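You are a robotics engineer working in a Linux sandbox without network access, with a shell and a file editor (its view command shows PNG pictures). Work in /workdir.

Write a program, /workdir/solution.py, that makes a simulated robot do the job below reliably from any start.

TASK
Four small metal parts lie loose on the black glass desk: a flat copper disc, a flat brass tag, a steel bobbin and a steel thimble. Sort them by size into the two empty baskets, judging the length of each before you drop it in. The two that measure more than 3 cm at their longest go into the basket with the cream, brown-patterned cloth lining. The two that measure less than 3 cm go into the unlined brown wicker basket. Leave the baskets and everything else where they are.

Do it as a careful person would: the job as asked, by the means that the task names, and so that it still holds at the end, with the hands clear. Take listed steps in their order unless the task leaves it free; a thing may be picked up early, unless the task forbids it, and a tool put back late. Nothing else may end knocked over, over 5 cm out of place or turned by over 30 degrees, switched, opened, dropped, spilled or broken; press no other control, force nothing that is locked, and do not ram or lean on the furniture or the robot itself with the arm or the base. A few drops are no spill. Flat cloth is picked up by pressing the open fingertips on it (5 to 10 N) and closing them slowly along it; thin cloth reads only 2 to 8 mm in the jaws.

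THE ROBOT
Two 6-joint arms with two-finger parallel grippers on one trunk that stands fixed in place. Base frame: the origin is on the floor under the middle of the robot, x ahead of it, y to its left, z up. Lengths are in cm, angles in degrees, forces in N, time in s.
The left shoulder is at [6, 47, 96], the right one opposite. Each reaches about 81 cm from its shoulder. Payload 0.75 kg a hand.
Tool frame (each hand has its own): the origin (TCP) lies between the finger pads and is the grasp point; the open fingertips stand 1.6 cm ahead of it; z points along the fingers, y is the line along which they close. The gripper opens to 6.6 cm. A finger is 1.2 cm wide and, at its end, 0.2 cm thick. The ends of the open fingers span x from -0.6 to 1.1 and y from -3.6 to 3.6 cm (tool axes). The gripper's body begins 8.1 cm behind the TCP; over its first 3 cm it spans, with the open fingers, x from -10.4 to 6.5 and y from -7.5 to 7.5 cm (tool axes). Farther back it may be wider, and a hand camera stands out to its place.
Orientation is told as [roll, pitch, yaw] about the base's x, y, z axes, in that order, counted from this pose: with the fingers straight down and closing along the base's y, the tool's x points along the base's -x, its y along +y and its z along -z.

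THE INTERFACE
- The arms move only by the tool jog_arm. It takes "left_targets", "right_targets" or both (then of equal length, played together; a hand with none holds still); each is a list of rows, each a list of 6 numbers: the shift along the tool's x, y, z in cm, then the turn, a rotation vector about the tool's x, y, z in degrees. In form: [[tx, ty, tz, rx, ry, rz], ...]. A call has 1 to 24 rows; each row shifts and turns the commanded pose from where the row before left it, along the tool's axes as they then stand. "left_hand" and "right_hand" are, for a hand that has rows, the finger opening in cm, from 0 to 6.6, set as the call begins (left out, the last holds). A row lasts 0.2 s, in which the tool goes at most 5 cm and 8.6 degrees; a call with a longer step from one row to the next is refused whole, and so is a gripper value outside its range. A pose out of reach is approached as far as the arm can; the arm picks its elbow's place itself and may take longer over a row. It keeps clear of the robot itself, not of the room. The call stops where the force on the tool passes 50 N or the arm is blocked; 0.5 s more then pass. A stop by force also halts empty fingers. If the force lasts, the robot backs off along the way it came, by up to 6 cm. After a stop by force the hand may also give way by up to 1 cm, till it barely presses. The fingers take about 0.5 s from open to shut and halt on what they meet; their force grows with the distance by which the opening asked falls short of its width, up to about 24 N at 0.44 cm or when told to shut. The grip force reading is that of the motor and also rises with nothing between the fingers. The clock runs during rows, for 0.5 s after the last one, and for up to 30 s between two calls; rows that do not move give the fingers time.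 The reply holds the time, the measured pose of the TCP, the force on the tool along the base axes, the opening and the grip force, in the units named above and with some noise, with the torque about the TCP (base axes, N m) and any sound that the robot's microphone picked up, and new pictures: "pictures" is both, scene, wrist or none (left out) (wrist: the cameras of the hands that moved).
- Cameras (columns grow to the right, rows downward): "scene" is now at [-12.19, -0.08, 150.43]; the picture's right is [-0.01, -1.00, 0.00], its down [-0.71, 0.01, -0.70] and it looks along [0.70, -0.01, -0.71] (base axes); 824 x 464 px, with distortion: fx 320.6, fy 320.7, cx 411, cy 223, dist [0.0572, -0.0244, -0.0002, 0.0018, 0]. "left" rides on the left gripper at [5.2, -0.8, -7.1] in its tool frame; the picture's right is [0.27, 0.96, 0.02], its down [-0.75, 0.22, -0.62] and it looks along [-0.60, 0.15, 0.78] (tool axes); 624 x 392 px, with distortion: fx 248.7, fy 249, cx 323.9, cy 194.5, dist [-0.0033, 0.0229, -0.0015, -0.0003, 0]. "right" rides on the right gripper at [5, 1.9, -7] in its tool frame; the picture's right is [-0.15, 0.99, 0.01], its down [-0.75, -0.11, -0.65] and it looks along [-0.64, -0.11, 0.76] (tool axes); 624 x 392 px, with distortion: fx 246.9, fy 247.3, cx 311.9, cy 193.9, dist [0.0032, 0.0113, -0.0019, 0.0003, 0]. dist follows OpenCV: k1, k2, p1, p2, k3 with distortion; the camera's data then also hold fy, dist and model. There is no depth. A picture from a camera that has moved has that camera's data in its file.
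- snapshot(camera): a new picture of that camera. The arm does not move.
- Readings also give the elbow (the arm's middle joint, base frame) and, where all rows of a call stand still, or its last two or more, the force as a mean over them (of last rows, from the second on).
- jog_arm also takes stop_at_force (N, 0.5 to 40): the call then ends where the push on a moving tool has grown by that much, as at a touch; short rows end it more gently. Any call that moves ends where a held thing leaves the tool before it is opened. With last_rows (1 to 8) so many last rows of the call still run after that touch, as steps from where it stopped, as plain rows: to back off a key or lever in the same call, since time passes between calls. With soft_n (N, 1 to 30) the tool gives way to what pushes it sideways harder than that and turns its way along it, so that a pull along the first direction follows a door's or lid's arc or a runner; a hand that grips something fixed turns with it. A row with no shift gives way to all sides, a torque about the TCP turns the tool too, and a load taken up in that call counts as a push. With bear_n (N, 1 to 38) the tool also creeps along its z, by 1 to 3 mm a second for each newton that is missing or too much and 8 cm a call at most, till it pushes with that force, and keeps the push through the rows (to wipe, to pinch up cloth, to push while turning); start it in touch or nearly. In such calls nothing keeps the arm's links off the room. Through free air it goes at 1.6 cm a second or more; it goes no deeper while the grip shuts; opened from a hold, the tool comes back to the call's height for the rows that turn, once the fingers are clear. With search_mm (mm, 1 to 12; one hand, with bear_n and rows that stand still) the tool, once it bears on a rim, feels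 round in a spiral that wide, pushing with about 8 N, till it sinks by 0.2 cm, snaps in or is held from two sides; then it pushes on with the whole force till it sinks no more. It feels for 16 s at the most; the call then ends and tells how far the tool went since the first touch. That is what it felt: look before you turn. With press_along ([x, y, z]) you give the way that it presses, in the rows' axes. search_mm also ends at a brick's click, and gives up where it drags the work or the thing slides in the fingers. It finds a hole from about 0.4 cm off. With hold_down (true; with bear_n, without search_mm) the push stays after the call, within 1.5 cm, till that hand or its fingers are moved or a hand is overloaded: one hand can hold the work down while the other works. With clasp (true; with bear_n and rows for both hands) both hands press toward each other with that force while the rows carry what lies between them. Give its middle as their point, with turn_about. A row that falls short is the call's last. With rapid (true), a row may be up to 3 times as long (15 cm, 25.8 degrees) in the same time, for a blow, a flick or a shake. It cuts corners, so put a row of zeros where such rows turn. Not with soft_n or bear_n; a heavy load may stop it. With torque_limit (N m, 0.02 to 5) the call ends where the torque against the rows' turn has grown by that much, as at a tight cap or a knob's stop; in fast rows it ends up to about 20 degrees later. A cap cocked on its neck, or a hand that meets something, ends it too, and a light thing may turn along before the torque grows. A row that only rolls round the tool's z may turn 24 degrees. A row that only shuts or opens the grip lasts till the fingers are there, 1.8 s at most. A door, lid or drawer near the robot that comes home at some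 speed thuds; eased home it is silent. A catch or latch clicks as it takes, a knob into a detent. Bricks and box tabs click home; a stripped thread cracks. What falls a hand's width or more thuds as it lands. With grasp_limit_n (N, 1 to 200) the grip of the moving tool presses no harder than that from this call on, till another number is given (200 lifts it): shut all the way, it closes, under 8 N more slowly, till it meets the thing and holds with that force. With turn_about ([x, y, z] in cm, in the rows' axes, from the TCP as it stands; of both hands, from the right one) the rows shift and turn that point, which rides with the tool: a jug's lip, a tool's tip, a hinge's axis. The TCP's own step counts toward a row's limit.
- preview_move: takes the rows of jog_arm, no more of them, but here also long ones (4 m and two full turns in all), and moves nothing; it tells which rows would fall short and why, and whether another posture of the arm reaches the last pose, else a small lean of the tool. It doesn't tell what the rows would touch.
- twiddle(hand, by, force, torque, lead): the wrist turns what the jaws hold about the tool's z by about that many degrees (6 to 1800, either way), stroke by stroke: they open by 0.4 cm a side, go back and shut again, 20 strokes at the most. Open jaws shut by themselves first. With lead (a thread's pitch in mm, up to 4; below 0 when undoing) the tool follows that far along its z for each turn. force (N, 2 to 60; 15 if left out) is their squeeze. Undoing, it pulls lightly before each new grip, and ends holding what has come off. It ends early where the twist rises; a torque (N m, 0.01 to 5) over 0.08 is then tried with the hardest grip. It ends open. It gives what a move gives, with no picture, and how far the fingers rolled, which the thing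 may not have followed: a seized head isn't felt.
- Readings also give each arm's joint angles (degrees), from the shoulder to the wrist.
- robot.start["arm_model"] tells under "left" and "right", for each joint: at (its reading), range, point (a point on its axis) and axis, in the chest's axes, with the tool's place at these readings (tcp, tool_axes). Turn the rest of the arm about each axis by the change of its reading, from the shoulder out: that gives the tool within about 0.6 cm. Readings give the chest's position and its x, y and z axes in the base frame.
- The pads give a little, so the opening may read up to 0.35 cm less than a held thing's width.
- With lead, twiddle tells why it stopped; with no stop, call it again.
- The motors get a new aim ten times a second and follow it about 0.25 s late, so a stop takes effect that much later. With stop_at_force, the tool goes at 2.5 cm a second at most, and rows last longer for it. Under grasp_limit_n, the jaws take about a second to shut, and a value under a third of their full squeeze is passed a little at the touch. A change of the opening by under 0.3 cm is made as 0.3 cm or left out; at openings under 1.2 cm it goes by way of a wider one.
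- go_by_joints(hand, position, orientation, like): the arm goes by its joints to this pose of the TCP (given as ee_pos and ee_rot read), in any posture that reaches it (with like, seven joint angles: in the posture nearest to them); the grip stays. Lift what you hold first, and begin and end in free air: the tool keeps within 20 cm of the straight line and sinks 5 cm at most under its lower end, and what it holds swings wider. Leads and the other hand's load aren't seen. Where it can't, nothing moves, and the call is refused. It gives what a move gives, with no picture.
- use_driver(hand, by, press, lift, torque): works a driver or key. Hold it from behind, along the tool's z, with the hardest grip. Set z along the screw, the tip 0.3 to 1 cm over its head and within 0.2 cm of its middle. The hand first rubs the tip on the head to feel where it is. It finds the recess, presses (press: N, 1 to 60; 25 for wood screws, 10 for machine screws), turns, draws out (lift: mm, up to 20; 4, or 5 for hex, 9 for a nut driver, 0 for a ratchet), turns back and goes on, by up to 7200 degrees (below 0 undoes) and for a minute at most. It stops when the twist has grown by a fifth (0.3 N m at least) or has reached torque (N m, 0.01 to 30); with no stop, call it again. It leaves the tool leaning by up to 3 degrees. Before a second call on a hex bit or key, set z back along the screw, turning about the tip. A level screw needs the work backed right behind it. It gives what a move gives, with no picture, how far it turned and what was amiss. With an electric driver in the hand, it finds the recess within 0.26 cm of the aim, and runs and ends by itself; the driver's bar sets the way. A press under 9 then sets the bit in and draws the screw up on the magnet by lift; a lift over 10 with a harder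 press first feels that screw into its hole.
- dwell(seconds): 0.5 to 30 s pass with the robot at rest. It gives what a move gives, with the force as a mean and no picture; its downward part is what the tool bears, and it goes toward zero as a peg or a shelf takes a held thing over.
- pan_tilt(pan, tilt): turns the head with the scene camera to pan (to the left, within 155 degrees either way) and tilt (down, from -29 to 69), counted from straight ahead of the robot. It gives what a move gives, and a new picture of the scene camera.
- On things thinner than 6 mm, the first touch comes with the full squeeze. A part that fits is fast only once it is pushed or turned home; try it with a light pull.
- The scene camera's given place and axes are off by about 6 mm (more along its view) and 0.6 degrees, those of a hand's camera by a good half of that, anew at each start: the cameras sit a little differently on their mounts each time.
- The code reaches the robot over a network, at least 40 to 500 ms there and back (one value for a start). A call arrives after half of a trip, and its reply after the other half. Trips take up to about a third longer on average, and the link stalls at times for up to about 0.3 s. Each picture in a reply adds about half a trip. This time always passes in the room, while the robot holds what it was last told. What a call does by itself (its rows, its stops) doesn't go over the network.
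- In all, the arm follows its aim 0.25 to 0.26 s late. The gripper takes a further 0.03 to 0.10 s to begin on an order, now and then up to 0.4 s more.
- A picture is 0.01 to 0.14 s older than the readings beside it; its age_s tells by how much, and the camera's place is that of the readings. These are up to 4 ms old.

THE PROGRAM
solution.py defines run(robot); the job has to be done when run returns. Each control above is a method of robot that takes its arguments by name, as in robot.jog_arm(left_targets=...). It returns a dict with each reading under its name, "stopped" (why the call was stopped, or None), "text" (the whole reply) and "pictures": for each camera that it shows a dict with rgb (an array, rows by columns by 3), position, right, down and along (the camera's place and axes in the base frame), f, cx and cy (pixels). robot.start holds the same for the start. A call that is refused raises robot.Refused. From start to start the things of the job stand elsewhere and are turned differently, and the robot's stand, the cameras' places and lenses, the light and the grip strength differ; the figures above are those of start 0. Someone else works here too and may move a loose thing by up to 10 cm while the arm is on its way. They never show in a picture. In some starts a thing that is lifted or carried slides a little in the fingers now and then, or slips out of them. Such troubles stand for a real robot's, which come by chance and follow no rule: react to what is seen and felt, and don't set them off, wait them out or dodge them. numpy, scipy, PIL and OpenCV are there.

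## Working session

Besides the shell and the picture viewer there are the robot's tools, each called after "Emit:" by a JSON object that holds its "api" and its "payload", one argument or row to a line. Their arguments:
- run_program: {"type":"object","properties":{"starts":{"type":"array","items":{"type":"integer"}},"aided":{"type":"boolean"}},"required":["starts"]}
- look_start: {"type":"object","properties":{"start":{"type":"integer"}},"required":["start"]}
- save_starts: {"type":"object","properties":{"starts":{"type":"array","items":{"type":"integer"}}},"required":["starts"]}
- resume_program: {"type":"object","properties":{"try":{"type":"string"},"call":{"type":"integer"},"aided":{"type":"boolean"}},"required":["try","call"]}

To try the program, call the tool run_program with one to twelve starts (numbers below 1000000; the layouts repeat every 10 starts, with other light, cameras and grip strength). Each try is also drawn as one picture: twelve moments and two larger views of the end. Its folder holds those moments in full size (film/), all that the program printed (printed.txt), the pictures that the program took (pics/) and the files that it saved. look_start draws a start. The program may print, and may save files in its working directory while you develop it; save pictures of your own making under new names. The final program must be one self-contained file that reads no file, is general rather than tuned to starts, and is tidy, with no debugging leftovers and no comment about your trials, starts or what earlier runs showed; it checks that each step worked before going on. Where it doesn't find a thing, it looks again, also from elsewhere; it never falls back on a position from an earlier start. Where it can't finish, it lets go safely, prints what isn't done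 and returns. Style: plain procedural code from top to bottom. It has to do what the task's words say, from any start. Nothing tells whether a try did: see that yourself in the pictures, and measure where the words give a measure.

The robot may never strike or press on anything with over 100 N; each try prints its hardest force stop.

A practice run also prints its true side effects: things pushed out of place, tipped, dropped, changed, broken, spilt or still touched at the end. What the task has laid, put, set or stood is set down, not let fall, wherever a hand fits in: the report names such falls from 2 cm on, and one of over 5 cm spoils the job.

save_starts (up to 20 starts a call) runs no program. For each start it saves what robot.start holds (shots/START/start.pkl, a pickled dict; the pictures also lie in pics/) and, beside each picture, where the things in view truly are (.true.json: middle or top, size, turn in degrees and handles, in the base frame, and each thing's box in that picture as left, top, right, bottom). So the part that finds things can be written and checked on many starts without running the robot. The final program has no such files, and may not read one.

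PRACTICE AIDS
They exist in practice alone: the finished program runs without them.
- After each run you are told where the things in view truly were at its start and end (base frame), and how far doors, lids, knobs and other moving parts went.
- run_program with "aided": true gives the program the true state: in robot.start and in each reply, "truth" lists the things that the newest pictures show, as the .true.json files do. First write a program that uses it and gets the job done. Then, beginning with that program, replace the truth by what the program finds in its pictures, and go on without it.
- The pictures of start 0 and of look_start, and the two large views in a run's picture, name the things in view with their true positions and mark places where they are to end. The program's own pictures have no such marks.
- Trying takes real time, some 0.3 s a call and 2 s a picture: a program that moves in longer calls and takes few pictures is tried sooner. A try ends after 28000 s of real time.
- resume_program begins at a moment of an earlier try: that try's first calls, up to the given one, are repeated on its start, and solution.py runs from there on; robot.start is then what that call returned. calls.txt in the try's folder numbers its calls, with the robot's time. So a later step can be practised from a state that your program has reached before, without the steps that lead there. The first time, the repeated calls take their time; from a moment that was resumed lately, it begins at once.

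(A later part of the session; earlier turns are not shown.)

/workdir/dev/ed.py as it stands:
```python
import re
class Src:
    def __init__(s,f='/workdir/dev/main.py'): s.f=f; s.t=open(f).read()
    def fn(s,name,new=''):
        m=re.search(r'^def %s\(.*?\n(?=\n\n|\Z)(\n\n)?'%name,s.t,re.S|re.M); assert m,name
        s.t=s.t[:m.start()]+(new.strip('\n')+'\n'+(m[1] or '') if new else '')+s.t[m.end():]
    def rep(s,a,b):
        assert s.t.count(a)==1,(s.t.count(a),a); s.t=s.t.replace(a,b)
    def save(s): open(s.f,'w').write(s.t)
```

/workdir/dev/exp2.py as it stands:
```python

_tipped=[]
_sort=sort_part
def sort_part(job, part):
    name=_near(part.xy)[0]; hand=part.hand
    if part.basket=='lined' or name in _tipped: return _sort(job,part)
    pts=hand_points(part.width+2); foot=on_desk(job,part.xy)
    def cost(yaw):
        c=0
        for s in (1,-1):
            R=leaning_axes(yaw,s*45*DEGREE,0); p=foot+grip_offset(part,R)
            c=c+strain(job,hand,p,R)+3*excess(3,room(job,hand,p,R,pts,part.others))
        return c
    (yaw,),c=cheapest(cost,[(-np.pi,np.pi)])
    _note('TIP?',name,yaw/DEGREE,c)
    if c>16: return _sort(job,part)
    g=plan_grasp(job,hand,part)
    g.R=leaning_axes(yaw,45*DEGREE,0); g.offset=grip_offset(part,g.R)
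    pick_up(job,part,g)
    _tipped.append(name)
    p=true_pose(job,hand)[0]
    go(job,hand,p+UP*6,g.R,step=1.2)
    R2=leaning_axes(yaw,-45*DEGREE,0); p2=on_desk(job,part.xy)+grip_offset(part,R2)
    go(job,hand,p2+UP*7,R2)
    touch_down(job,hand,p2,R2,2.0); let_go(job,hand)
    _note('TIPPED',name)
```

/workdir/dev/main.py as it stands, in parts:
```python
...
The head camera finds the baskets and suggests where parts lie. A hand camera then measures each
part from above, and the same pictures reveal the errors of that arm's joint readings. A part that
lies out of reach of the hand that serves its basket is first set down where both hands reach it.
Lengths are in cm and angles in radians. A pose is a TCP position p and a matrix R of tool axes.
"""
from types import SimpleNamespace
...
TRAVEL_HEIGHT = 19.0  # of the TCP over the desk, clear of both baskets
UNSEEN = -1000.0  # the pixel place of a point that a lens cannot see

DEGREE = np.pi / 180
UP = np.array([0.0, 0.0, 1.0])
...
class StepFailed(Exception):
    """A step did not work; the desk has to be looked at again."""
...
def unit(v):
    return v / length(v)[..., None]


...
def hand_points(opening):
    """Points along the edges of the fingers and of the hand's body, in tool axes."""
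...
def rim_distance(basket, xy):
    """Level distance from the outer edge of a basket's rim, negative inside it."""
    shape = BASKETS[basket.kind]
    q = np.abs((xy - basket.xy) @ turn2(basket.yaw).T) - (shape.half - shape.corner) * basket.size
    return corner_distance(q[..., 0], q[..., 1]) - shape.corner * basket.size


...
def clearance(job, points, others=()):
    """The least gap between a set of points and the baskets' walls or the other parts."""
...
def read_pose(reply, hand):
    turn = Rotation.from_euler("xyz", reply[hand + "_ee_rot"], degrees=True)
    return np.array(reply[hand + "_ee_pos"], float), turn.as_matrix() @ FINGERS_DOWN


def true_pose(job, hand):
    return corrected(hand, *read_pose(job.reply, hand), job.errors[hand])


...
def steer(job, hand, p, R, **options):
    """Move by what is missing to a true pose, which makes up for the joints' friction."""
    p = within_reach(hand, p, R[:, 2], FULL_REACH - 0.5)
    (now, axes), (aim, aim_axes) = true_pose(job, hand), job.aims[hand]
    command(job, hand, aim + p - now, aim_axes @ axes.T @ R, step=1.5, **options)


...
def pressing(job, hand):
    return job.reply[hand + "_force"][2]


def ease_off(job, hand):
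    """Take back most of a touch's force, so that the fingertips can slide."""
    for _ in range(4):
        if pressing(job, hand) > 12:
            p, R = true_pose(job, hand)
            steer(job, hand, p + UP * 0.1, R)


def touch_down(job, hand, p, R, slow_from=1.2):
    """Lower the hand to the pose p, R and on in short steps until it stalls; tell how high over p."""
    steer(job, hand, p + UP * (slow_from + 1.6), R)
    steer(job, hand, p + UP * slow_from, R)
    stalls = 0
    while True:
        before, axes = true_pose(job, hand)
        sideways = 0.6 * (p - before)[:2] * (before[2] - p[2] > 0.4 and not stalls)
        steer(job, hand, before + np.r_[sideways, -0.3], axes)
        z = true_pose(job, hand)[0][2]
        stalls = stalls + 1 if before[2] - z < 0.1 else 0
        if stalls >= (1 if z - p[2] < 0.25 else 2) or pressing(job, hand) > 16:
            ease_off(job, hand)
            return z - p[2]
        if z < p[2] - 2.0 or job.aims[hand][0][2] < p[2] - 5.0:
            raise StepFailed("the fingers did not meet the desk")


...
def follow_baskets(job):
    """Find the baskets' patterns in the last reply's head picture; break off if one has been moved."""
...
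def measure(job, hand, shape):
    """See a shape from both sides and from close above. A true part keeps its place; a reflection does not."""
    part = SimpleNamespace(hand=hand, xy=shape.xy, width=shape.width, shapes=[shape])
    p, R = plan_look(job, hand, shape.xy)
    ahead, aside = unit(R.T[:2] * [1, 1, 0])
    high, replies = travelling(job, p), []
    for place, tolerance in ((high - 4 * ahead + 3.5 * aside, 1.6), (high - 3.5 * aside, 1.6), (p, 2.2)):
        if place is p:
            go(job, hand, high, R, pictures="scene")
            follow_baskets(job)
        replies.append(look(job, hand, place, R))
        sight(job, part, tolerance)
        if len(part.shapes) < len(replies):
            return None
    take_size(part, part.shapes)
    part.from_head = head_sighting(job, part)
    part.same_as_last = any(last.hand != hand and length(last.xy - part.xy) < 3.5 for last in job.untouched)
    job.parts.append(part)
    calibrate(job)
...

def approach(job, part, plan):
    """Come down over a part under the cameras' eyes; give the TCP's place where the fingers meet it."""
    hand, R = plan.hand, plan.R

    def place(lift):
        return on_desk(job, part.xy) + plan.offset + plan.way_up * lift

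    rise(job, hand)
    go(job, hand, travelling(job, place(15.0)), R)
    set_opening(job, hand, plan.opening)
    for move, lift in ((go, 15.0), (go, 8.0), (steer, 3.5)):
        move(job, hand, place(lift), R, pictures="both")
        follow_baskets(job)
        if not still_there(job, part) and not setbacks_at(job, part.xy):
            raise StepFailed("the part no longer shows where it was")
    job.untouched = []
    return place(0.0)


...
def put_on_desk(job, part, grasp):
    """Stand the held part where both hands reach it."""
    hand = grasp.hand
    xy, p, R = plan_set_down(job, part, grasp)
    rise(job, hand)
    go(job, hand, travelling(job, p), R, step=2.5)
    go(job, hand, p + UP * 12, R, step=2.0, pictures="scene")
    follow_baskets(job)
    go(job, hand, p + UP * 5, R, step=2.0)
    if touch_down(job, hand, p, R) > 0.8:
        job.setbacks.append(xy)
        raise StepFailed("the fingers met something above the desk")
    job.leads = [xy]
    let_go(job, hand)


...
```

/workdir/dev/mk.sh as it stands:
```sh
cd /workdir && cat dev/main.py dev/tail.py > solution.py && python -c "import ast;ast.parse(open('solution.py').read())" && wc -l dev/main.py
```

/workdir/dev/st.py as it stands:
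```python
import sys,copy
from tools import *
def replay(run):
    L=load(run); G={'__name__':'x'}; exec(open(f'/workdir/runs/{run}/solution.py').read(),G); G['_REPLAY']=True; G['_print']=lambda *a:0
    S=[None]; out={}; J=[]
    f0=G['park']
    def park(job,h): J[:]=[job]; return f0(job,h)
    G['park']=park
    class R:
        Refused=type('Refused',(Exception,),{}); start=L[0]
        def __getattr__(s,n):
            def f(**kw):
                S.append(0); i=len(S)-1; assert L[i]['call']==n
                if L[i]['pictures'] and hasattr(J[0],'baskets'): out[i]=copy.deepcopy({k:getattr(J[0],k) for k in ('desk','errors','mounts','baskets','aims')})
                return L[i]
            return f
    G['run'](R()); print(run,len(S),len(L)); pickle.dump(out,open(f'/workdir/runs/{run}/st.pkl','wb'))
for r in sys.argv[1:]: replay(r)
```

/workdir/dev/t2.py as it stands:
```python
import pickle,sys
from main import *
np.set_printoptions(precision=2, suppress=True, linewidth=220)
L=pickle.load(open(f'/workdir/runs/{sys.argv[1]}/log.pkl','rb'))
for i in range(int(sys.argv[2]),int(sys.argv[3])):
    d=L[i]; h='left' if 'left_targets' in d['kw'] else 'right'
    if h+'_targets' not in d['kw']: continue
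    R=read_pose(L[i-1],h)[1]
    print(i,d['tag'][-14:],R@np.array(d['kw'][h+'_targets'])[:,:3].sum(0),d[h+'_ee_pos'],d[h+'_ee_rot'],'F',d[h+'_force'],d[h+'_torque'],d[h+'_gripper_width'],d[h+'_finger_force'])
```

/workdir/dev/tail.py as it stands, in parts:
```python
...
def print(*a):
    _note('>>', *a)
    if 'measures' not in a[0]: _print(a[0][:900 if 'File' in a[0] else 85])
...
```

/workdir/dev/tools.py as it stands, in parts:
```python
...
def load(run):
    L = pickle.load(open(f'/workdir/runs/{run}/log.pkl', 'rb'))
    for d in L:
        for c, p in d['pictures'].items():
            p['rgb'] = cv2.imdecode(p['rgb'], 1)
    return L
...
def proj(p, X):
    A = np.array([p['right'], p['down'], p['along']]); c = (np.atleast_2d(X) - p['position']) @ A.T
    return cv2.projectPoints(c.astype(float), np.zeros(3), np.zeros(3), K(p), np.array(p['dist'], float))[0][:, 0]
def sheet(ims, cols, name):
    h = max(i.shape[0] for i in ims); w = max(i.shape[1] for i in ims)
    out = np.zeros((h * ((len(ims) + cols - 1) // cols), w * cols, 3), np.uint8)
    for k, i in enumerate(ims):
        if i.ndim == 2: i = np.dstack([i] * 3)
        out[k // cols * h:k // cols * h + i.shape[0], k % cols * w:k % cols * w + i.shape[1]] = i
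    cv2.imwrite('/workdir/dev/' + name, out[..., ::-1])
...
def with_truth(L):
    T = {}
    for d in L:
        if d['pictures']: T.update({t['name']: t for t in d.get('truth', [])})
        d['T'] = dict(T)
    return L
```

```bash
cd /workdir/dev && cat > e1.py <<'EOF'
from ed import *
s=Src()
s.rep('''def approach(job, part, plan):''','''def check_way_down(job, hand):
    """Break off if a basket has been moved or the hand has met something."""
    follow_baskets(job)
    if pressing(job, hand) > TOUCH_FORCE:
        raise StepFailed("the hand met something on its way down")


def approach(job, part, plan):''')
s.rep('''pictures="both")
        follow_baskets(job)''','''pictures="both")
        check_way_down(job, hand)''')
s.rep('''R, pictures="scene")
        follow_baskets(job)
    steer''','''R, pictures="scene")
        check_way_down(job, hand)
    steer''')
s.rep('''step=2.0, pictures="scene")
    follow_baskets(job)''','''step=2.0, pictures="scene")
    check_way_down(job, hand)''')
s.rep('''pressing(job, hand) > 16:''','''pressing(job, hand) > TOUCH_FORCE:''')
s.rep('''pressing(job, hand) > 12:''','''pressing(job, hand) > LIGHT_FORCE:''')
s.rep('''UNSEEN =''','''LIGHT_FORCE, TOUCH_FORCE = 12.0, 16.0  # in N as read, with the joints' friction
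UNSEEN =''')
s.save()
EOF
python e1.py; sed -i 's/if c>16: return/if c>10: return/' exp2.py; cat main.py tail.py exp2.py > ../solution.py
```

```text
(no output)
```

Emit:
{"api": "run_program", "payload": {
  "starts": [16,19,26],
  "aided": true
}}

```text
start 16: the program ran to its end; ended at 705 s after 318 calls; force stops 0; side effects: none; picture: runs/016_start16/film.png
truly, at the start (base frame, cm): thimble middle [51.4, 40.6, 79.6], turned 145.0 degrees; wicker basket middle [64.1, 20.2, 84.4], turned -97.0 degrees; steel bobbin middle [30.9, 48.8, 79.2], turned -162.0 degrees; brass fob middle [51.5, 51.6, 78.8], turned -129.0 degrees; lined basket middle [65.8, 68.4, 83.0], turned -178.0 degrees; copper disc middle [41.4, 72.6, 78.7], turned -40.0 degrees
truly, at the end (base frame, cm): wicker basket middle [65.5, 20.0, 84.4], turned -98.0 degrees; brass fob middle [62.8, 68.5, 79.5], turned -5.0 degrees; lined basket middle [65.8, 68.4, 83.0], turned -178.0 degrees
Looking again: the part no longer shows where it was.
Looking again: the hand met something on its way down.
Looking again: the hand met something on its way down.
Looking again: the hand met something on its way down.
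319 calls 139 pics

start 19: the program ran to its end; ended at 497 s after 222 calls; force stops 0; side effects: none; picture: runs/016_start19/film.png
truly, at the start (base frame, cm): thimble middle [52.8, 0.4, 79.4], turned 122.0 degrees; wicker basket middle [55.9, -18.6, 84.0], turned 26.0 degrees; steel bobbin middle [32.2, -14.3, 78.8], turned -100.0 degrees; brass fob middle [42.3, 11.6, 78.4], turned -54.0 degrees; lined basket middle [61.7, 21.5, 82.5], turned -146.0 degrees; copper disc middle [36.0, 3.8, 78.3], turned -63.0 degrees
truly, at the end (base frame, cm): thimble middle [56.7, -17.4, 79.8], turned 152.0 degrees; wicker basket middle [55.9, -18.6, 84.0], turned 26.0 degrees; steel bobbin middle [62.1, -17.4, 79.7], turned -136.0 degrees; brass fob middle [62.6, 22.8, 78.8], turned 120.0 degrees; lined basket middle [61.7, 21.5, 82.5], turned -146.0 degrees; copper disc middle [59.4, 22.4, 79.0], turned 48.0 degrees
Looking again: the part no longer shows where it was.
223 calls 90 pics

start 26: the program ran to its end; ended at 622 s after 285 calls; force stops 2, the hardest at 50 N; side effects: none; picture: runs/016_start26/film.png
truly, at the start (base frame, cm): thimble middle [51.4, 40.6, 79.6], turned 145.0 degrees; wicker basket middle [64.1, 20.2, 84.4], turned -97.0 degrees; steel bobbin middle [30.9, 48.8, 79.2], turned -162.0 degrees; brass fob middle [51.5, 51.6, 78.8], turned -129.0 degrees; lined basket middle [65.8, 68.4, 83.0], turned -178.0 degrees; copper disc middle [41.4, 72.6, 78.7], turned -40.0 degrees
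truly, at the end (base frame, cm): thimble middle [69.9, 17.7, 79.8], turned -54.0 degrees; wicker basket middle [65.8, 20.1, 84.4], turned -97.0 degrees; brass fob middle [67.8, 71.1, 79.2], turned -138.0 degrees; lined basket middle [65.8, 68.4, 83.0], turned -178.0 degrees
Looking again: stopped in row 4 (left hand): the force on the tool passed its limit a
Looking again: stopped in row 4 (left hand): the force on the tool passed its limit a
286 calls 117 pics
```

```bash
cd /workdir && for s in 16 19 26; do echo == $s; grep -v -e '  sight' -e '   cal' -e release -e 'grasp right.*False' -e ' head ' -e 'MOVE put' runs/016_start$s/notes.txt | grep -e 'inspect.*thimble' -e 'inspect.*bobbin' -e TIP -e DRAG -e '>> [LC]' -e PICK -e false -e 'not on' -e basket\ \\[ | cut -c1-130; done
```

```text
== 16
 15 >> Looking again: the part no longer shows where it was.
 42 PICKED 3.45 32.90
 64 inspect left [51.75 40.5 ] thimble [-0.08 -0.06] 2.00 2.00 0 False l [0.1 0.7] q0.90 w [0.4 0.1] q0.97
 64 TIP? thimble -128.89 9.41
 72    TRUE MOVE pick_up wicker basket [64.1, 20.2, 84.4] [64.8, 20.1, 84.4] [19.4, 24.6, 11.8] -97.00
 72 >> Looking again: the hand met something on its way down.
 83 inspect left [52.  40.5] thimble [-0.39 -0.11] 1.94 1.94 0 False l [-0.   0.6] q0.90 w [0.3 0.1] q0.98
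 83 TIP? thimble -124.32 9.14
 90    TRUE MOVE pick_up wicker basket [64.7, 20.2, 84.4] [65.2, 20.2, 84.4] [19.4, 24.6, 11.8] -97.00
 90 >> Looking again: the hand met something on its way down.
101 inspect left [52.  40.5] thimble [-0.38 -0.1 ] 1.88 1.88 0 False l [0.  0.6] q0.90 w [ 0.1 -0. ] q0.97
101 TIP? thimble -122.63 9.14
108    TRUE MOVE pick_up wicker basket [65.1, 20.2, 84.4] [65.7, 20.0, 84.4] [19.4, 24.6, 11.8] -97.00
108 >> Looking again: the hand met something on its way down.
119 inspect left [52.  40.5] thimble [-0.35 -0.12] 1.95 1.94 0 False l [0.1 0.6] q0.90 w [0.4 0. ] q0.98
119 TIP? thimble 45.84 9.04
133 PICKED 1.65 33.40
147 TIPPED thimble
158 inspect left [51.5 40.5] thimble [-0.34 -0.12] 2.22 2.03 0 False l [0.1 0.7] q0.90 w [0.4 0. ] q0.98
173 PICKED 2.20 33.00
199 inspect left [41. 44.] steel bobbin [-0.35 -0.06] 2.31 2.31 0 True l [-0.1  0.6] q0.90 w [0.4 0.1] q0.98
199 TIP? steel bobbin 92.86 9.05
216 PICKED 1.90 32.90
234 TIPPED steel bobbin
244 inspect left [30.  49.5] steel bobbin [-0.27 -0.04] 1.83 1.83 0 True l [-0.1  0.7] q0.90 w [0.3 0.3] q0.99
263 PICKED 1.10 33.10
303 PICKED 2.50 33.10
== 19
 22 PICKED 2.48 26.10
 43 inspect right [ 32.25 -14.5 ] steel bobbin [ 0.35 -1.02] 2.25 2.25 0 True l [-0.7  0.2] q0.81 w [-0.3  0.3] q0.91
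 43 TIP? steel bobbin 116.70 9.01
 58 PICKED 1.93 25.90
 74 TIPPED steel bobbin
100 PICKED 3.39 25.40
121 inspect left [53.75  0.5 ] thimble [-0.25 -0.25] 1.88 1.88 0 True l [-0.9 -0.1] q0.81 w [-0.5  0.4] q0.91
121 TIP? thimble 79.16 512.44
130 inspect right [52.55  0.15] thimble [ 0.08 -0.09] 1.82 1.81 0 True l [-0.6  0. ] q0.81 w [-0.4  0.5] q0.91
145 PICKED 1.57 26.30
166 inspect right [ 33.  -14.5] steel bobbin [ 0.46 -0.47] 1.84 1.73 0 True l [-0.7  0.1] q0.82 w [-0.3  0.5] q0.90
172 >> Looking again: the part no longer shows where it was.
187 inspect right [ 33.  -14.5] steel bobbin [ 0.37 -0.45] 1.94 1.79 0 True l [-0.6  0. ] q0.82 w [-0.2  0.5] q0.91
203 PICKED 2.17 25.90
== 26
 23 PICKED 3.37 30.00
 46 inspect left [30.   48.75] steel bobbin [-0.4   0.01] 2.25 2.25 0 True l [-0.4  0.8] q0.91 w [0.1 0.9] q0.95
 46 TIP? steel bobbin 93.14 9.05
 65 PICKED 1.92 30.40
 84 TIPPED steel bobbin
 94 inspect left [30.75 49.75] steel bobbin [-0.26  0.13] 1.81 1.69 0 False l [-0.3  0.9] q0.92 w [0.2 0.9] q0.95
113 PICKED 1.09 30.60
136 inspect left [52.   41.25] thimble [-0.28 -0.03] 1.86 1.86 0 False l [-0.2  0.8] q0.92 w [0.2 0.9] q0.95
136 TIP? thimble -131.03 9.15
146 >> Looking again: stopped in row 4 (left hand): the force on the tool passed its limit at 50 N (the readings are from after th
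152    TRUE MOVE locate_baskets wicker basket [64.3, 20.2, 84.4] [64.8, 20.1, 84.4] [19.4, 24.6, 11.8] -97.00
154    TRUE MOVE inspect/measure steel bobbin [61.7, 17.9, 80.0] [62.4, 17.8, 80.0] [2.1, 2.1, 1.2] -1.00
157 inspect left [51.5 41. ] thimble [-0.32 -0.08] 1.81 1.81 0 False l [-0.2  0.8] q0.92 w [0.2 0.8] q0.94
157 TIP? thimble -124.24 9.13
164    TRUE MOVE pick_up wicker basket [64.8, 20.1, 84.4] [65.1, 20.1, 84.5] [19.4, 24.6, 11.8] -97.00
166 >> Looking again: stopped in row 4 (left hand): the force on the tool passed its limit at 50 N (the readings are from after th
172    TRUE MOVE locate_baskets wicker basket [65.1, 20.1, 84.5] [65.8, 20.1, 84.4] [19.4, 24.6, 11.8] -97.00
174    TRUE MOVE inspect/measure steel bobbin [62.4, 17.8, 80.0] [63.3, 17.7, 80.0] [2.1, 2.1, 1.2] -2.00
177 inspect left [51.5 41. ] thimble [-0.33 -0.09] 1.87 1.87 0 False l [-0.2  0.8] q0.92 w [0.2 0.7] q0.95
177 TIP? thimble 46.16 9.06
191 PICKED 1.63 29.80
205 TIPPED thimble
215 inspect left [50.75 41.5 ] thimble [-0.47 -0.  ] 2.21 2.03 0 False l [-0.2  0.8] q0.92 w [0.2 0.7] q0.95
230 PICKED 2.24 29.60
250   false shape [51.81 78.84] 2.03 1.81 copper disc [-9.79 10.44]
270 PICKED 2.48 29.90
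```

```bash
cd /workdir/dev && python t2.py 016_start16 70 74; python t2.py 016_start26 143 147; cat > t3.py <<'EOF'
import pickle
from main import *
import tools
np.set_printoptions(precision=2, suppress=True, linewidth=220)
ims=[]
for run,i in (('016_start16',72),('016_start16',108),('016_start26',144),('016_start26',145),('016_start26',146)):
    L=tools.with_truth(tools.load(run)); d=L[i]; T=d['T']; t=T['wicker basket']
    b=SimpleNamespace(kind='wicker',xy=np.array(t['centre'][:2]),yaw=(t['yaw']+90)*DEGREE,size=t['size'][1]/24.2)
    job=SimpleNamespace(baskets={'wicker':b},desk=t['foot_top_z'][0])
    p,R=read_pose(d,'left'); pts=hand_points(4.0)
    g=np.array([clearance(job,(p+R@q)[None]) for q in pts]); w=p-20*R[:,2]; e=np.array(d['left_elbow'])
    print(run,i,g.min(),pts[g.argmin()],'wrist',w,'rim z',t['foot_top_z'],'elbow',e,d['left_joint angles'])
    print('  forearm gaps',np.array([clearance(job,(w+unit(e-w)*s)[None]) for s in range(0,30,3)]))
    print('  hand axis gaps',np.array([clearance(job,(p-R[:,2]*s)[None]) for s in range(8,26,2)]))
    if 'scene' in d['pictures']:
        pic=d['pictures']['scene']; u=tools.proj(pic,w)[0].astype(int); im=pic['rgb'][u[1]-60:u[1]+70,u[0]-100:u[0]+60]
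        ims.append(cv2.resize((255*(im/255)**.6).astype(np.uint8),None,fx=4,fy=4,interpolation=cv2.INTER_CUBIC))
tools.sheet(ims[:2],2,'a.png')
EOF
python t3.py
```

```text
70 pick_up [-0.03 -0.01 -2.81] [51.19, 39.73, 95.14] [2.9, 44.9, -126.5] F [2.0, -2.7, 6.4] [0.15, 0.25, 0.37] 4.0 0.0
71 pick_up [-0.04  0.02 -7.04] [51.12, 39.86, 88.34] [2.7, 44.7, -126.4] F [2.7, -2.9, 5.7] [0.25, 0.21, 0.3] 4.0 0.1
72 pick_up [-0.16 -0.14 -5.23] [51.96, 39.39, 85.58] [10.2, 45.2, -119.1] F [-17.4, 8.4, 31.3] [-2.07, -0.7, -0.57] 4.0 0.0
73 park/rise [0.75 0.12 9.16] [51.77, 39.44, 89.99] [7.0, 45.0, -121.5] F [-1.4, 1.0, -9.3] [-0.22, -0.17, -0.34] 4.0 0.1
143 pick_up [-0.07 -0.02 -7.06] [50.83, 39.58, 87.88] [3.2, 44.1, -128.2] F [3.5, -3.0, 5.6] [0.26, 0.16, 0.35] 3.89 0.1
144 pick_up [-0.07  0.02 -4.69] [51.1, 39.57, 84.24] [4.7, 45.0, -126.6] F [-1.8, -0.5, 13.7] [-0.61, -0.38, -0.02] 3.89 0.1
145 _up/touch_down [-0.33  0.06 -1.79] [51.41, 39.38, 84.0] [7.0, 45.0, -124.8] F [-2.3, -0.1, 27.1] [-1.46, -0.66, -0.27] 3.89 0.0
146 _up/touch_down [-0.39  0.09 -3.21] [51.71, 39.26, 83.86] [9.6, 45.0, -121.9] F [3.6, -1.9, -1.6] [-0.16, -0.05, 0.22] 3.89 0.1
016_start16 72 0.8348631478597763 [-3.2  7.5 -8.1] wrist [42.07 28.91 99.45] rim z [78.5, 90.3] elbow [ 22.7  38.6 120.2] [26.6, 26.4, 0.0, 107.4, -62.6, 51.0, -52.9]
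  forearm gaps [14.57 17.49 20.42 23.37 26.33 29.3  32.27 35.24 38.22 41.21]
  hand axis gaps [ 8.55  8.9   9.59 10.57 11.75 13.1  14.57 16.11 17.67]
016_start16 108 0.7475772381683088 [-3.2  7.5 -8.1] wrist [43.22 27.81 99.55] rim z [78.6, 90.3] elbow [ 23.39  38.1  119.49] [27.2, 28.5, 0.0, 103.3, -58.1, 56.1, -52.8]
  forearm gaps [14.28 17.18 20.08 23.01 25.95 28.9  31.86 34.83 37.8  40.77]
  hand axis gaps [ 8.61  8.88  9.5  10.41 11.55 12.86 14.28 15.75 17.23]
016_start26 144 1.3082071692046169 [-1.4  7.5 -8.1] wrist [41.38 29.23 98.33] rim z [78.6, 90.3] elbow [ 22.87  38.5  120.  ] [26.7, 27.0, 0.0, 109.4, -63.6, 49.5, -55.7]
  forearm gaps [14.02 16.9  19.81 22.74 25.69 28.64 31.6  34.57 37.55 40.52]
  hand axis gaps [ 8.82  8.98  9.48 10.3  11.36 12.62 14.02 15.52 17.05]
016_start26 145 1.0708381971467045 [-1.4  7.5 -8.1] wrist [41.4  29.24 98.04] rim z [78.6, 90.3] elbow [ 23.1   38.49 119.93] [26.6, 27.4, 0.0, 109.4, -64.7, 48.5, -53.4]
  forearm gaps [13.84 16.71 19.6  22.53 25.47 28.42 31.38 34.34 37.31 40.29]
  hand axis gaps [ 8.6   8.77  9.27 10.09 11.17 12.43 13.84 15.35 16.9 ]
016_start26 146 0.7949550355230413 [-1.4  7.5 -8.1] wrist [41.51 29.18 97.8 ] rim z [78.6, 90.3] elbow [ 23.17  38.38 119.8 ] [26.6, 27.8, 0.0, 109.2, -65.7, 48.1, -50.6]
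  forearm gaps [13.62 16.47 19.37 22.29 25.22 28.17 31.13 34.1  37.07 40.04]
  hand axis gaps [ 8.37  8.54  9.03  9.85 10.93 12.2  13.62 15.13 16.68]
```

View /workdir/dev/a.png

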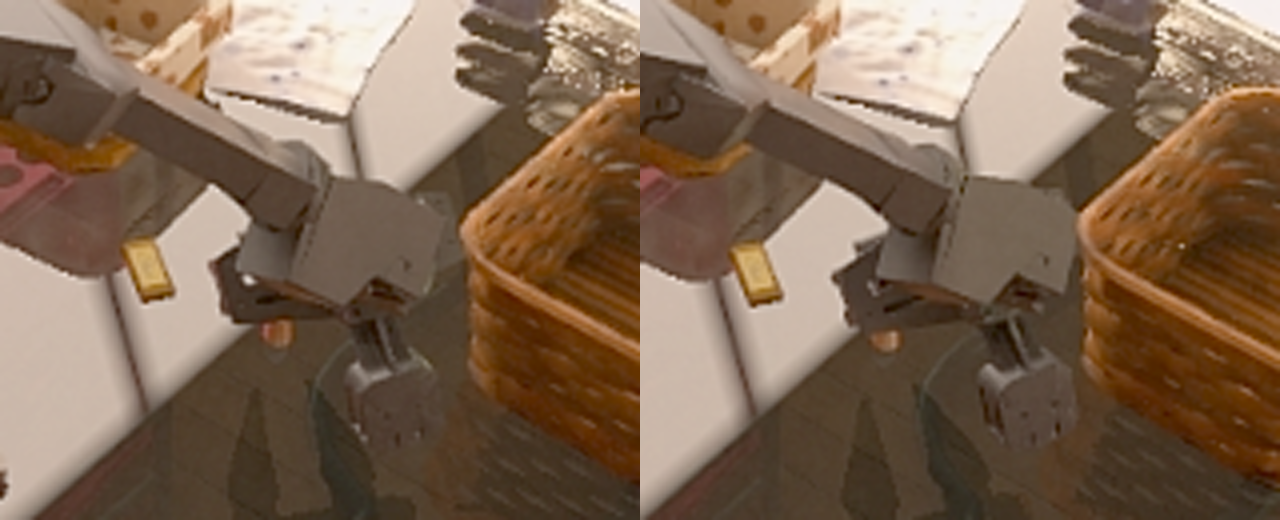

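```bash
cd /workdir/dev && (timeout 570 python st.py 016_start16 > fpa.txt 2>&1 &  timeout 570 python st.py 016_start26 > fpb.txt 2>&1; wait); cat fpa.txt fpb.txt
cat > t3.py <<'EOF'
import pickle,tools
from main import *
np.set_printoptions(precision=2, suppress=True, linewidth=220)
for run,ii in (('016_start16',(71,72,89,90,107,108)),('016_start26',(143,144,163,164))):
  L=tools.with_truth(pickle.load(open(f'/workdir/runs/{run}/log.pkl','rb'))); S=pickle.load(open(f'/workdir/runs/{run}/st.pkl','rb'))
  for i in ii:
    job=SimpleNamespace(**S[i]); job.reply=L[i]; p,R=true_pose(job,'left'); pts=hand_points(4.0); b=job.baskets['wicker']; t=L[i]['T']['wicker basket']
    print(run,i,b.xy,b.yaw/DEGREE,b.size,t['centre'],t['yaw'],t['size'],job.errors['left']/DEGREE)
    for drop in ((0,3,8) if i%2 else (0,)):
        g=np.array([clearance(job,(p-UP*drop+R@q)[None]) for q in pts]); k=g.argmin(); print('    ',drop,g.min().round(2),pts[k],p-UP*drop+R@pts[k],rim_distance(b,(p+R@pts[k])[:2]).round(2))
EOF
python t3.py
```

```text
016_start16 319 319
016_start26 286 286
016_start16 71 [64.53 20.17] 172.97399379983202 1.0549562850123155 [64.1, 20.2, 84.4] -97.0 [19.4, 24.6, 11.8] [-0.07  0.23 -0.19 -0.06  1.04  1.33]
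     0 1.62 [-3.2  7.5 -8.1] [51.84 29.14 91.83] 1.13
     3 0.93 [-1.4  7.5 -8.1] [52.62 30.13 90.1 ] 0.93
     8 0.93 [-1.4  7.5 -8.1] [52.62 30.13 85.1 ] 0.93
016_start16 72 [64.5  20.19] 172.97399379983202 1.0549562850123155 [64.8, 20.1, 84.4] -97.0 [19.4, 24.6, 11.8] [-0.11  0.19 -0.16  0.04  1.04  1.28]
     0 0.15 [-3.2  7.5 -8.1] [52.73 28.84 89.62] 0.15
016_start16 89 [65.09 20.23] 174.13449278476935 1.0546585458861362 [64.7, 20.2, 84.4] -97.0 [19.4, 24.6, 11.8] [-0.1   0.11 -0.02  0.03  0.94  1.51]
     0 1.06 [-3.2  7.5 -8.1] [52.83 28.85 91.6 ] 0.53
     3 0.47 [-1.4  7.5 -8.1] [53.54 29.91 89.87] 0.47
     8 0.47 [-1.4  7.5 -8.1] [53.54 29.91 84.87] 0.47
016_start16 90 [65.1  20.24] 174.13449278476935 1.0546585458861362 [65.2, 20.2, 84.4] -97.0 [19.4, 24.6, 11.8] [-0.12  0.09 -0.01  0.06  0.91  1.52]
     0 0.14 [-3.2  7.5 -8.1] [53.29 28.91 89.66] 0.14
016_start16 107 [65.3  20.14] 172.61461631982908 1.057071447010167 [65.1, 20.2, 84.4] -97.0 [19.4, 24.6, 11.8] [-0.11  0.03 -0.    0.01  0.88  1.55]
     0 1.21 [-3.2  7.5 -8.1] [52.78 28.95 91.55] 0.91
     3 0.82 [-1.4  7.5 -8.1] [53.45 30.03 89.83] 0.82
     8 0.82 [-1.4  7.5 -8.1] [53.45 30.03 84.83] 0.82
016_start16 108 [65.3  20.13] 172.61461631982908 1.057071447010167 [65.7, 20.0, 84.4] -97.0 [19.4, 24.6, 11.8] [-0.12  0.02  0.01  0.02  0.86  1.55]
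     0 0.02 [-3.2  7.5 -8.1] [53.66 28.75 89.67] 0.02
016_start26 143 [64.39 21.04] 173.49639262178226 1.0355556440850526 [64.1, 20.2, 84.4] -97.0 [19.4, 24.6, 11.8] [-0.09  0.15 -0.23  0.06  1.12  1.37]
     0 1.81 [-3.2  7.5 -8.1] [51.17 28.88 91.58] 1.51
     3 0.98 [ 0.4  7.5 -8.1] [52.82 30.83 91.11] 0.82
     8 0.82 [ 0.4  7.5 -8.1] [52.82 30.83 86.11] 0.82
016_start26 144 [64.36 20.99] 173.49639262178226 1.0355556440850526 [64.3, 20.2, 84.4] -97.0 [19.4, 24.6, 11.8] [-0.1   0.13 -0.15 -0.02  1.14  1.21]
     0 0.71 [ 0.4  7.5 -8.1] [53.   30.86 90.52] 0.71
016_start26 163 [65.05 20.83] 173.73490879597142 1.0274518143253917 [64.8, 20.1, 84.4] -97.0 [19.4, 24.6, 11.8] [-0.1   0.13 -0.14  0.01  1.1   1.21]
     0 1.89 [-3.2  7.5 -8.1] [52.17 28.94 91.81] 1.33
     3 1.06 [-1.4  7.5 -8.1] [52.89 29.98 90.08] 1.06
     8 1.06 [  2.2   7.5 -10.8] [53.24 30.51 89.54] 1.06
016_start26 164 [65.06 20.82] 173.73490879597142 1.0274518143253917 [65.1, 20.1, 84.5] -97.0 [19.4, 24.6, 11.8] [-0.11  0.12 -0.13  0.    1.09  1.2 ]
     0 0.68 [-1.4  7.5 -8.1] [53.38 30.03 89.22] 0.68
```

```bash
cd /workdir/dev && cat > e1.py <<'EOF'
from ed import *
s=Src()
s.rep('''    steer(job, hand, p + UP * (slow_from + 1.6), R)
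    steer(job, hand, p + UP * slow_from, R)
''','''    for lift in (slow_from + 1.6, slow_from):
        if pressing(job, hand) < LIGHT_FORCE:
            steer(job, hand, p + UP * lift, R)
''')
s.rep('''part from above, and the same pictures reveal the errors of that arm's joint readings. A part that
lies out of reach of the hand that serves its basket is first set down where both hands reach it.
''','''part from above, and the same pictures reveal the errors of that arm's joint readings. A part that
lies too close to a basket to be gripped is first slid clear with a fingertip. One that lies out of
reach of the hand that serves its basket is first set down where both hands reach it.
''')
s.save()
EOF
python e1.py; sh mk.sh; cp main.py old/main_017.py
```

```text
1181 dev/main.py
```

Emit:
{"api": "run_program", "payload": {
  "starts": [100,101,102,103,104,105,106,107,108,109],
  "aided": true
}}

```text
start 100: the program ran to its end; ended at 425 s after 199 calls; force stops 0; side effects: none; picture: runs/017_start100/film.png
truly, at the start (base frame, cm): thimble middle [53.8, -1.1, 79.3], turned 122.0 degrees; wicker basket middle [66.0, -12.0, 83.9], turned 179.0 degrees; steel bobbin middle [39.0, 6.1, 78.7], turned 23.0 degrees; brass fob middle [35.9, 28.4, 78.3], turned -2.0 degrees; lined basket middle [60.0, 28.3, 82.4], turned -103.0 degrees; copper disc middle [46.4, 8.4, 78.3], turned -78.0 degrees
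truly, at the end (base frame, cm): wicker basket middle [66.0, -12.0, 83.9], turned 179.0 degrees; steel bobbin middle [70.0, -13.9, 79.6], turned 104.0 degrees; brass fob middle [60.3, 28.6, 79.0], turned -10.0 degrees; lined basket middle [60.0, 28.3, 82.4], turned -103.0 degrees; copper disc middle [61.3, 28.9, 78.7], turned -115.0 degrees
Carrying was broken off: stopped in row 6 (left hand): the held thing left the tool; 
200 calls 86 pics

start 101: the program ran to its end; ended at 434 s after 204 calls; force stops 0; side effects: none; picture: runs/017_start101/film.png
truly, at the start (base frame, cm): thimble middle [61.7, 3.8, 79.6], turned -70.0 degrees; wicker basket middle [62.4, -15.2, 84.5], turned -19.0 degrees; steel bobbin middle [49.1, 4.8, 79.1], turned -12.0 degrees; brass fob middle [42.7, 17.2, 78.7], turned 88.0 degrees; lined basket middle [77.3, 28.8, 83.0], turned -178.0 degrees; copper disc middle [50.2, 21.5, 78.7], turned 42.0 degrees
truly, at the end (base frame, cm): thimble middle [66.3, -14.3, 80.1], turned 24.0 degrees; wicker basket middle [62.4, -15.2, 84.5], turned -19.0 degrees; steel bobbin middle [66.5, -12.3, 79.5], turned 68.0 degrees; brass fob middle [74.2, 29.0, 79.2], turned -176.0 degrees; lined basket middle [77.3, 28.8, 83.0], turned -178.0 degrees; copper disc middle [74.4, 28.4, 79.5], turned 16.0 degrees
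205 calls 84 pics

start 102: the program ran to its end; ended at 568 s after 252 calls; force stops 0; side effects: none; picture: runs/017_start102/film.png
truly, at the start (base frame, cm): thimble middle [63.5, 6.3, 79.6], turned -172.0 degrees; wicker basket middle [64.1, -10.2, 84.6], turned 10.0 degrees; steel bobbin middle [41.1, -7.2, 79.2], turned -139.0 degrees; brass fob middle [44.3, -0.1, 78.8], turned -166.0 degrees; lined basket middle [66.1, 23.8, 83.0], turned -45.0 degrees; copper disc middle [46.7, 24.6, 78.7], turned 84.0 degrees
truly, at the end (base frame, cm): wicker basket middle [59.0, -9.4, 84.6], turned 10.0 degrees; brass fob middle [64.2, 24.2, 79.5], turned -52.0 degrees; lined basket middle [66.1, 23.8, 83.0], turned -45.0 degrees; copper disc middle [63.1, 26.0, 79.2], turned -127.0 degrees
Looking again: the wicker basket has been moved.
253 calls 101 pics

start 103: the program ran to its end; ended at 868 s after 357 calls; force stops 0; side effects: none; picture: runs/017_start103/film.png
truly, at the start (base frame, cm): thimble middle [66.4, 18.6, 80.0], turned 118.0 degrees; wicker basket middle [63.3, -15.7, 84.6], turned -21.0 degrees; steel bobbin middle [41.1, 18.4, 79.4], turned -54.0 degrees; brass fob middle [44.8, 8.9, 79.0], turned 22.0 degrees; lined basket middle [63.9, 30.4, 83.1], turned 2.0 degrees; copper disc middle [47.3, 32.8, 78.9], turned 114.0 degrees
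truly, at the end (base frame, cm): thimble middle [67.5, -20.8, 80.0], turned 122.0 degrees; wicker basket middle [63.3, -15.7, 84.6], turned -21.0 degrees; brass fob middle [66.0, 31.1, 79.4], turned 89.0 degrees; lined basket middle [63.9, 30.4, 83.1], turned 2.0 degrees; copper disc middle [62.3, 32.5, 79.3], turned -157.0 degrees
Looking again: the part no longer shows where it was.
Looking again: the fingers are off the part.
Looking again: the fingers are off the part.
Looking again: the fingers are off the part.
358 calls 155 pics

start 104: the program ran to its end; ended at 513 s after 228 calls; force stops 0; side effects: none; picture: runs/017_start104/film.png
truly, at the start (base frame, cm): thimble middle [63.3, 5.5, 78.7], turned 86.0 degrees; wicker basket middle [62.0, -17.5, 83.6], turned 90.0 degrees; steel bobbin middle [38.5, 0.6, 78.2], turned 180.0 degrees; brass fob middle [49.9, 16.6, 77.8], turned 36.0 degrees; lined basket middle [71.2, 20.9, 82.1], turned 179.0 degrees; copper disc middle [52.5, 1.3, 77.8], turned 138.0 degrees
truly, at the end (base frame, cm): wicker basket middle [62.0, -17.5, 83.6], turned 90.0 degrees; steel bobbin middle [65.5, -11.6, 79.1], turned 16.0 degrees; brass fob middle [69.0, 21.5, 78.3], turned -163.0 degrees; lined basket middle [71.2, 20.9, 82.1], turned 179.0 degrees; copper disc middle [68.6, 20.5, 78.6], turned 14.0 degrees
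Looking again: the part no longer shows where it was.
229 calls 96 pics

start 105: the program ran to its end; ended at 506 s after 203 calls; force stops 0; side effects: none; picture: runs/017_start105/film.png
truly, at the start (base frame, cm): thimble middle [62.3, 3.7, 78.6], turned 76.0 degrees; wicker basket middle [73.8, -15.0, 83.1], turned -44.0 degrees; steel bobbin middle [42.3, 2.2, 78.0], turned -166.0 degrees; brass fob middle [52.5, 27.4, 77.6], turned 72.0 degrees; lined basket middle [73.2, 31.3, 81.6], turned -168.0 degrees; copper disc middle [62.2, 8.8, 77.6], turned -10.0 degrees
truly, at the end (base frame, cm): wicker basket middle [73.8, -15.0, 83.1], turned -44.0 degrees; lined basket middle [73.2, 31.3, 81.6], turned -168.0 degrees; copper disc middle [71.6, 30.8, 78.4], turned -127.0 degrees
204 calls 83 pics

start 106: the program did not end by itself; ended at 369 s after 172 calls; force stops 0; side effects: none; picture: runs/017_start106/film.png
truly, at the start (base frame, cm): thimble middle [51.4, 40.6, 79.6], turned 145.0 degrees; wicker basket middle [64.1, 20.2, 84.4], turned -97.0 degrees; steel bobbin middle [30.9, 48.8, 79.2], turned -162.0 degrees; brass fob middle [51.5, 51.6, 78.8], turned -129.0 degrees; lined basket middle [65.8, 68.4, 83.0], turned -178.0 degrees; copper disc middle [41.4, 72.6, 78.7], turned -40.0 degrees
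truly, at the end (base frame, cm): thimble middle [51.4, 40.6, 79.6], turned 145.0 degrees; wicker basket middle [64.1, 20.2, 84.4], turned -97.0 degrees; steel bobbin middle [30.9, 48.8, 79.2], turned -162.0 degrees; brass fob middle [69.3, 68.9, 79.2], turned -157.0 degrees; lined basket middle [65.8, 68.4, 83.0], turned -178.0 degrees
Carrying was broken off: stopped in row 5 (left hand): the held thing left the tool; 
Looking again: the part no longer shows where it was.
Carrying was broken off: stopped in row 4 (left hand): the held thing left the tool;

start 107: the program did not end by itself; ended at 129 s after 49 calls; force stops 0; side effects: none; picture: runs/017_start107/film.png
truly, at the start (base frame, cm): thimble middle [55.9, 14.4, 79.5], turned -99.0 degrees; wicker basket middle [59.1, -15.1, 84.2], turned -62.0 degrees; steel bobbin middle [39.4, -11.9, 79.1], turned -1.0 degrees; brass fob middle [43.1, 3.5, 78.7], turned 23.0 degrees; lined basket middle [60.9, 32.2, 82.7], turned 137.0 degrees; copper disc middle [40.5, 13.0, 78.6], turned 51.0 degrees
truly, at the end (base frame, cm): thimble middle [55.9, 14.4, 79.5], turned -99.0 degrees; wicker basket middle [59.1, -15.1, 84.2], turned -62.0 degrees; steel bobbin middle [39.4, -11.9, 79.1], turned -1.0 degrees; brass fob middle [61.8, 32.1, 79.1], turned 50.0 degrees; lined basket middle [60.9, 32.2, 82.7], turned 137.0 degrees; copper disc middle [40.5, 13.0, 78.6], turned 51.0 degrees

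start 108: the program ran to its end; ended at 571 s after 213 calls; force stops 0; side effects: none; picture: runs/017_start108/film.png
truly, at the start (base frame, cm): thimble middle [66.0, 12.4, 79.2], turned 104.0 degrees; wicker basket middle [67.2, -9.5, 83.6], turned 39.0 degrees; steel bobbin middle [43.5, 1.8, 78.7], turned -17.0 degrees; brass fob middle [55.6, 16.6, 78.3], turned -91.0 degrees; lined basket middle [69.3, 28.1, 82.1], turned -96.0 degrees; copper disc middle [61.8, 9.4, 78.3], turned -122.0 degrees
truly, at the end (base frame, cm): thimble middle [60.6, -7.0, 79.3], turned 106.0 degrees; wicker basket middle [67.2, -9.5, 83.6], turned 39.0 degrees; lined basket middle [69.3, 28.1, 82.1], turned -96.0 degrees
Looking again: the part no longer shows where it was.
214 calls 89 pics

start 109: the program ran to its end; ended at 688 s after 245 calls; force stops 0; side effects: none; picture: runs/017_start109/film.png
truly, at the start (base frame, cm): thimble middle [52.8, 0.4, 79.4], turned 122.0 degrees; wicker basket middle [55.9, -18.6, 84.0], turned 26.0 degrees; steel bobbin middle [32.2, -14.3, 78.8], turned -100.0 degrees; brass fob middle [42.3, 11.6, 78.4], turned -54.0 degrees; lined basket middle [61.7, 21.5, 82.5], turned -146.0 degrees; copper disc middle [36.0, 3.8, 78.3], turned -63.0 degrees
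truly, at the end (base frame, cm): thimble middle [54.4, -17.4, 79.4], turned -13.0 degrees; wicker basket middle [55.9, -18.6, 84.0], turned 26.0 degrees; steel bobbin middle [56.2, -18.9, 79.7], turned 35.0 degrees; brass fob middle [62.2, 22.5, 78.8], turned 126.0 degrees; lined basket middle [61.7, 21.5, 82.5], turned -146.0 degrees; copper disc middle [63.3, 18.8, 79.1], turned -123.0 degrees
Carrying was broken off: stopped in row 3 (right hand): the held thing left the tool;
246 calls 122 pics
```

```bash
cd /workdir/runs; for s in 106 107; do ls -la --time-style=full-iso 017_start$s; cat 017_start$s/printed.txt; tail -4 017_start$s/calls.txt | cut -c1-250; done; ls -ld --time-style=full-iso 017_start*/film.png 017_start*/solution.py; df -h /workdir /tmp; free -m; cat /sys/fs/cgroup/memory.max /sys/fs/cgroup/memory.events /sys/fs/cgroup/memory.peak 2>/dev/null; dmesg 2>/dev/null | tail -5; ulimit -a
```

```text
total 1840
drwxr-xr-x  4 agent agent    4096 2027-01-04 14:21:41.655214227 +0000 .
drwxr-xr-x 78 agent agent    4096 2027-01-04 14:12:19.451193678 +0000 ..
-rw-r--r--  1 agent agent    3283 1970-01-01 00:00:00.000000000 +0000 calls.txt
drwxr-xr-x  2 agent agent    4096 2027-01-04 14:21:40.559214186 +0000 film
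-rw-r--r--  1 agent agent 1795685 1970-01-01 00:00:00.000000000 +0000 film.png
drwxr-xr-x  2 agent agent    4096 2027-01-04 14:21:19.114088841 +0000 pics
-rw-r--r--  1 agent agent     226 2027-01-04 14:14:05.047688653 +0000 printed.txt
-rw-r--r--  1 agent agent   59948 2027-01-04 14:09:06.781903191 +0000 solution.py
Carrying was broken off: stopped in row 5 (left hand): the held thing left the tool; 
Looking again: the part no longer shows where it was.
Carrying was broken off: stopped in row 4 (left hand): the held thing left the tool; 
169 365.5 s jog_arm
170 366.9 s jog_arm
171 368.2 s jog_arm
172 369.2 s jog_arm
total 1664
drwxr-xr-x  4 agent agent    4096 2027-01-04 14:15:09.835199906 +0000 .
drwxr-xr-x 78 agent agent    4096 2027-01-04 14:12:19.451193678 +0000 ..
-rw-r--r--  1 agent agent     884 1970-01-01 00:00:00.000000000 +0000 calls.txt
drwxr-xr-x  2 agent agent    4096 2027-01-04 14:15:09.823199905 +0000 film
-rw-r--r--  1 agent agent 1619676 1970-01-01 00:00:00.000000000 +0000 film.png
drwxr-xr-x  2 agent agent    4096 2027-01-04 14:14:54.845208125 +0000 pics
-rw-r--r--  1 agent agent       0 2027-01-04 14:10:52.154398671 +0000 printed.txt
-rw-r--r--  1 agent agent   59948 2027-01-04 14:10:51.845254139 +0000 solution.py
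46 120.2 s jog_arm
47 121.5 s jog_arm
48 125.2 s jog_arm
49 129.0 s jog_arm
-rw-r--r-- 1 agent agent 1777901 1970-01-01 00:00:00.000000000 +0000 017_start100/film.png
-rw-r--r-- 1 agent agent   59948 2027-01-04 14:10:47.899145484 +0000 017_start100/solution.py
-rw-r--r-- 1 agent agent 1781963 1970-01-01 00:00:00.000000000 +0000 017_start101/film.png
-rw-r--r-- 1 agent agent   59948 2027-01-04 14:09:24.346501814 +0000 017_start101/solution.py
-rw-r--r-- 1 agent agent 1732859 1970-01-01 00:00:00.000000000 +0000 017_start102/film.png
-rw-r--r-- 1 agent agent   59948 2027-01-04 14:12:19.458979507 +0000 017_start102/solution.py
-rw-r--r-- 1 agent agent 1740851 1970-01-01 00:00:00.000000000 +0000 017_start103/film.png
-rw-r--r-- 1 agent agent   59948 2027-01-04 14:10:38.722640721 +0000 017_start103/solution.py
-rw-r--r-- 1 agent agent 1812121 1970-01-01 00:00:00.000000000 +0000 017_start104/film.png
-rw-r--r-- 1 agent agent   59948 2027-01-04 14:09:24.912189841 +0000 017_start104/solution.py
-rw-r--r-- 1 agent agent 1690293 1970-01-01 00:00:00.000000000 +0000 017_start105/film.png
-rw-r--r-- 1 agent agent   59948 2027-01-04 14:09:18.009379282 +0000 017_start105/solution.py
-rw-r--r-- 1 agent agent 1795685 1970-01-01 00:00:00.000000000 +0000 017_start106/film.png
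-rw-r--r-- 1 agent agent   59948 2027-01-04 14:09:06.781903191 +0000 017_start106/solution.py
-rw-r--r-- 1 agent agent 1619676 1970-01-01 00:00:00.000000000 +0000 017_start107/film.png
-rw-r--r-- 1 agent agent   59948 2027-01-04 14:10:51.845254139 +0000 017_start107/solution.py
-rw-r--r-- 1 agent agent 1796076 1970-01-01 00:00:00.000000000 +0000 017_start108/film.png
-rw-r--r-- 1 agent agent   59948 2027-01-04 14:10:46.543414655 +0000 017_start108/solution.py
-rw-r--r-- 1 agent agent 1775984 1970-01-01 00:00:00.000000000 +0000 017_start109/film.png
-rw-r--r-- 1 agent agent   59948 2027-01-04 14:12:07.116210082 +0000 017_start109/solution.py
Filesystem      Size  Used Avail Use% Mounted on
/dev/vda        252G  7.0G   75G   9% /
/dev/vda        252G  7.0G   75G   9% /
               total        used        free      shared  buff/cache   available
Mem:            3984         352        3409          13         452        3632
Swap:              0           0           0
real-time non-blocking time  (microseconds, -R) unlimited
core file size              (blocks, -c) 0
data seg size               (kbytes, -d) unlimited
scheduling priority                 (-e) 0
file size                   (blocks, -f) unlimited
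pending signals                     (-i) 15873
max locked memory           (kbytes, -l) 8192
max memory size             (kbytes, -m) unlimited
open files                          (-n) 20000
pipe size                (512 bytes, -p) 8
POSIX message queues         (bytes, -q) 819200
real-time priority                  (-r) 0
stack size                  (kbytes, -s) 8192
cpu time                   (seconds, -t) unlimited
max user processes                  (-u) 15873
virtual memory              (kbytes, -v) unlimited
file locks                          (-x) unlimited
```

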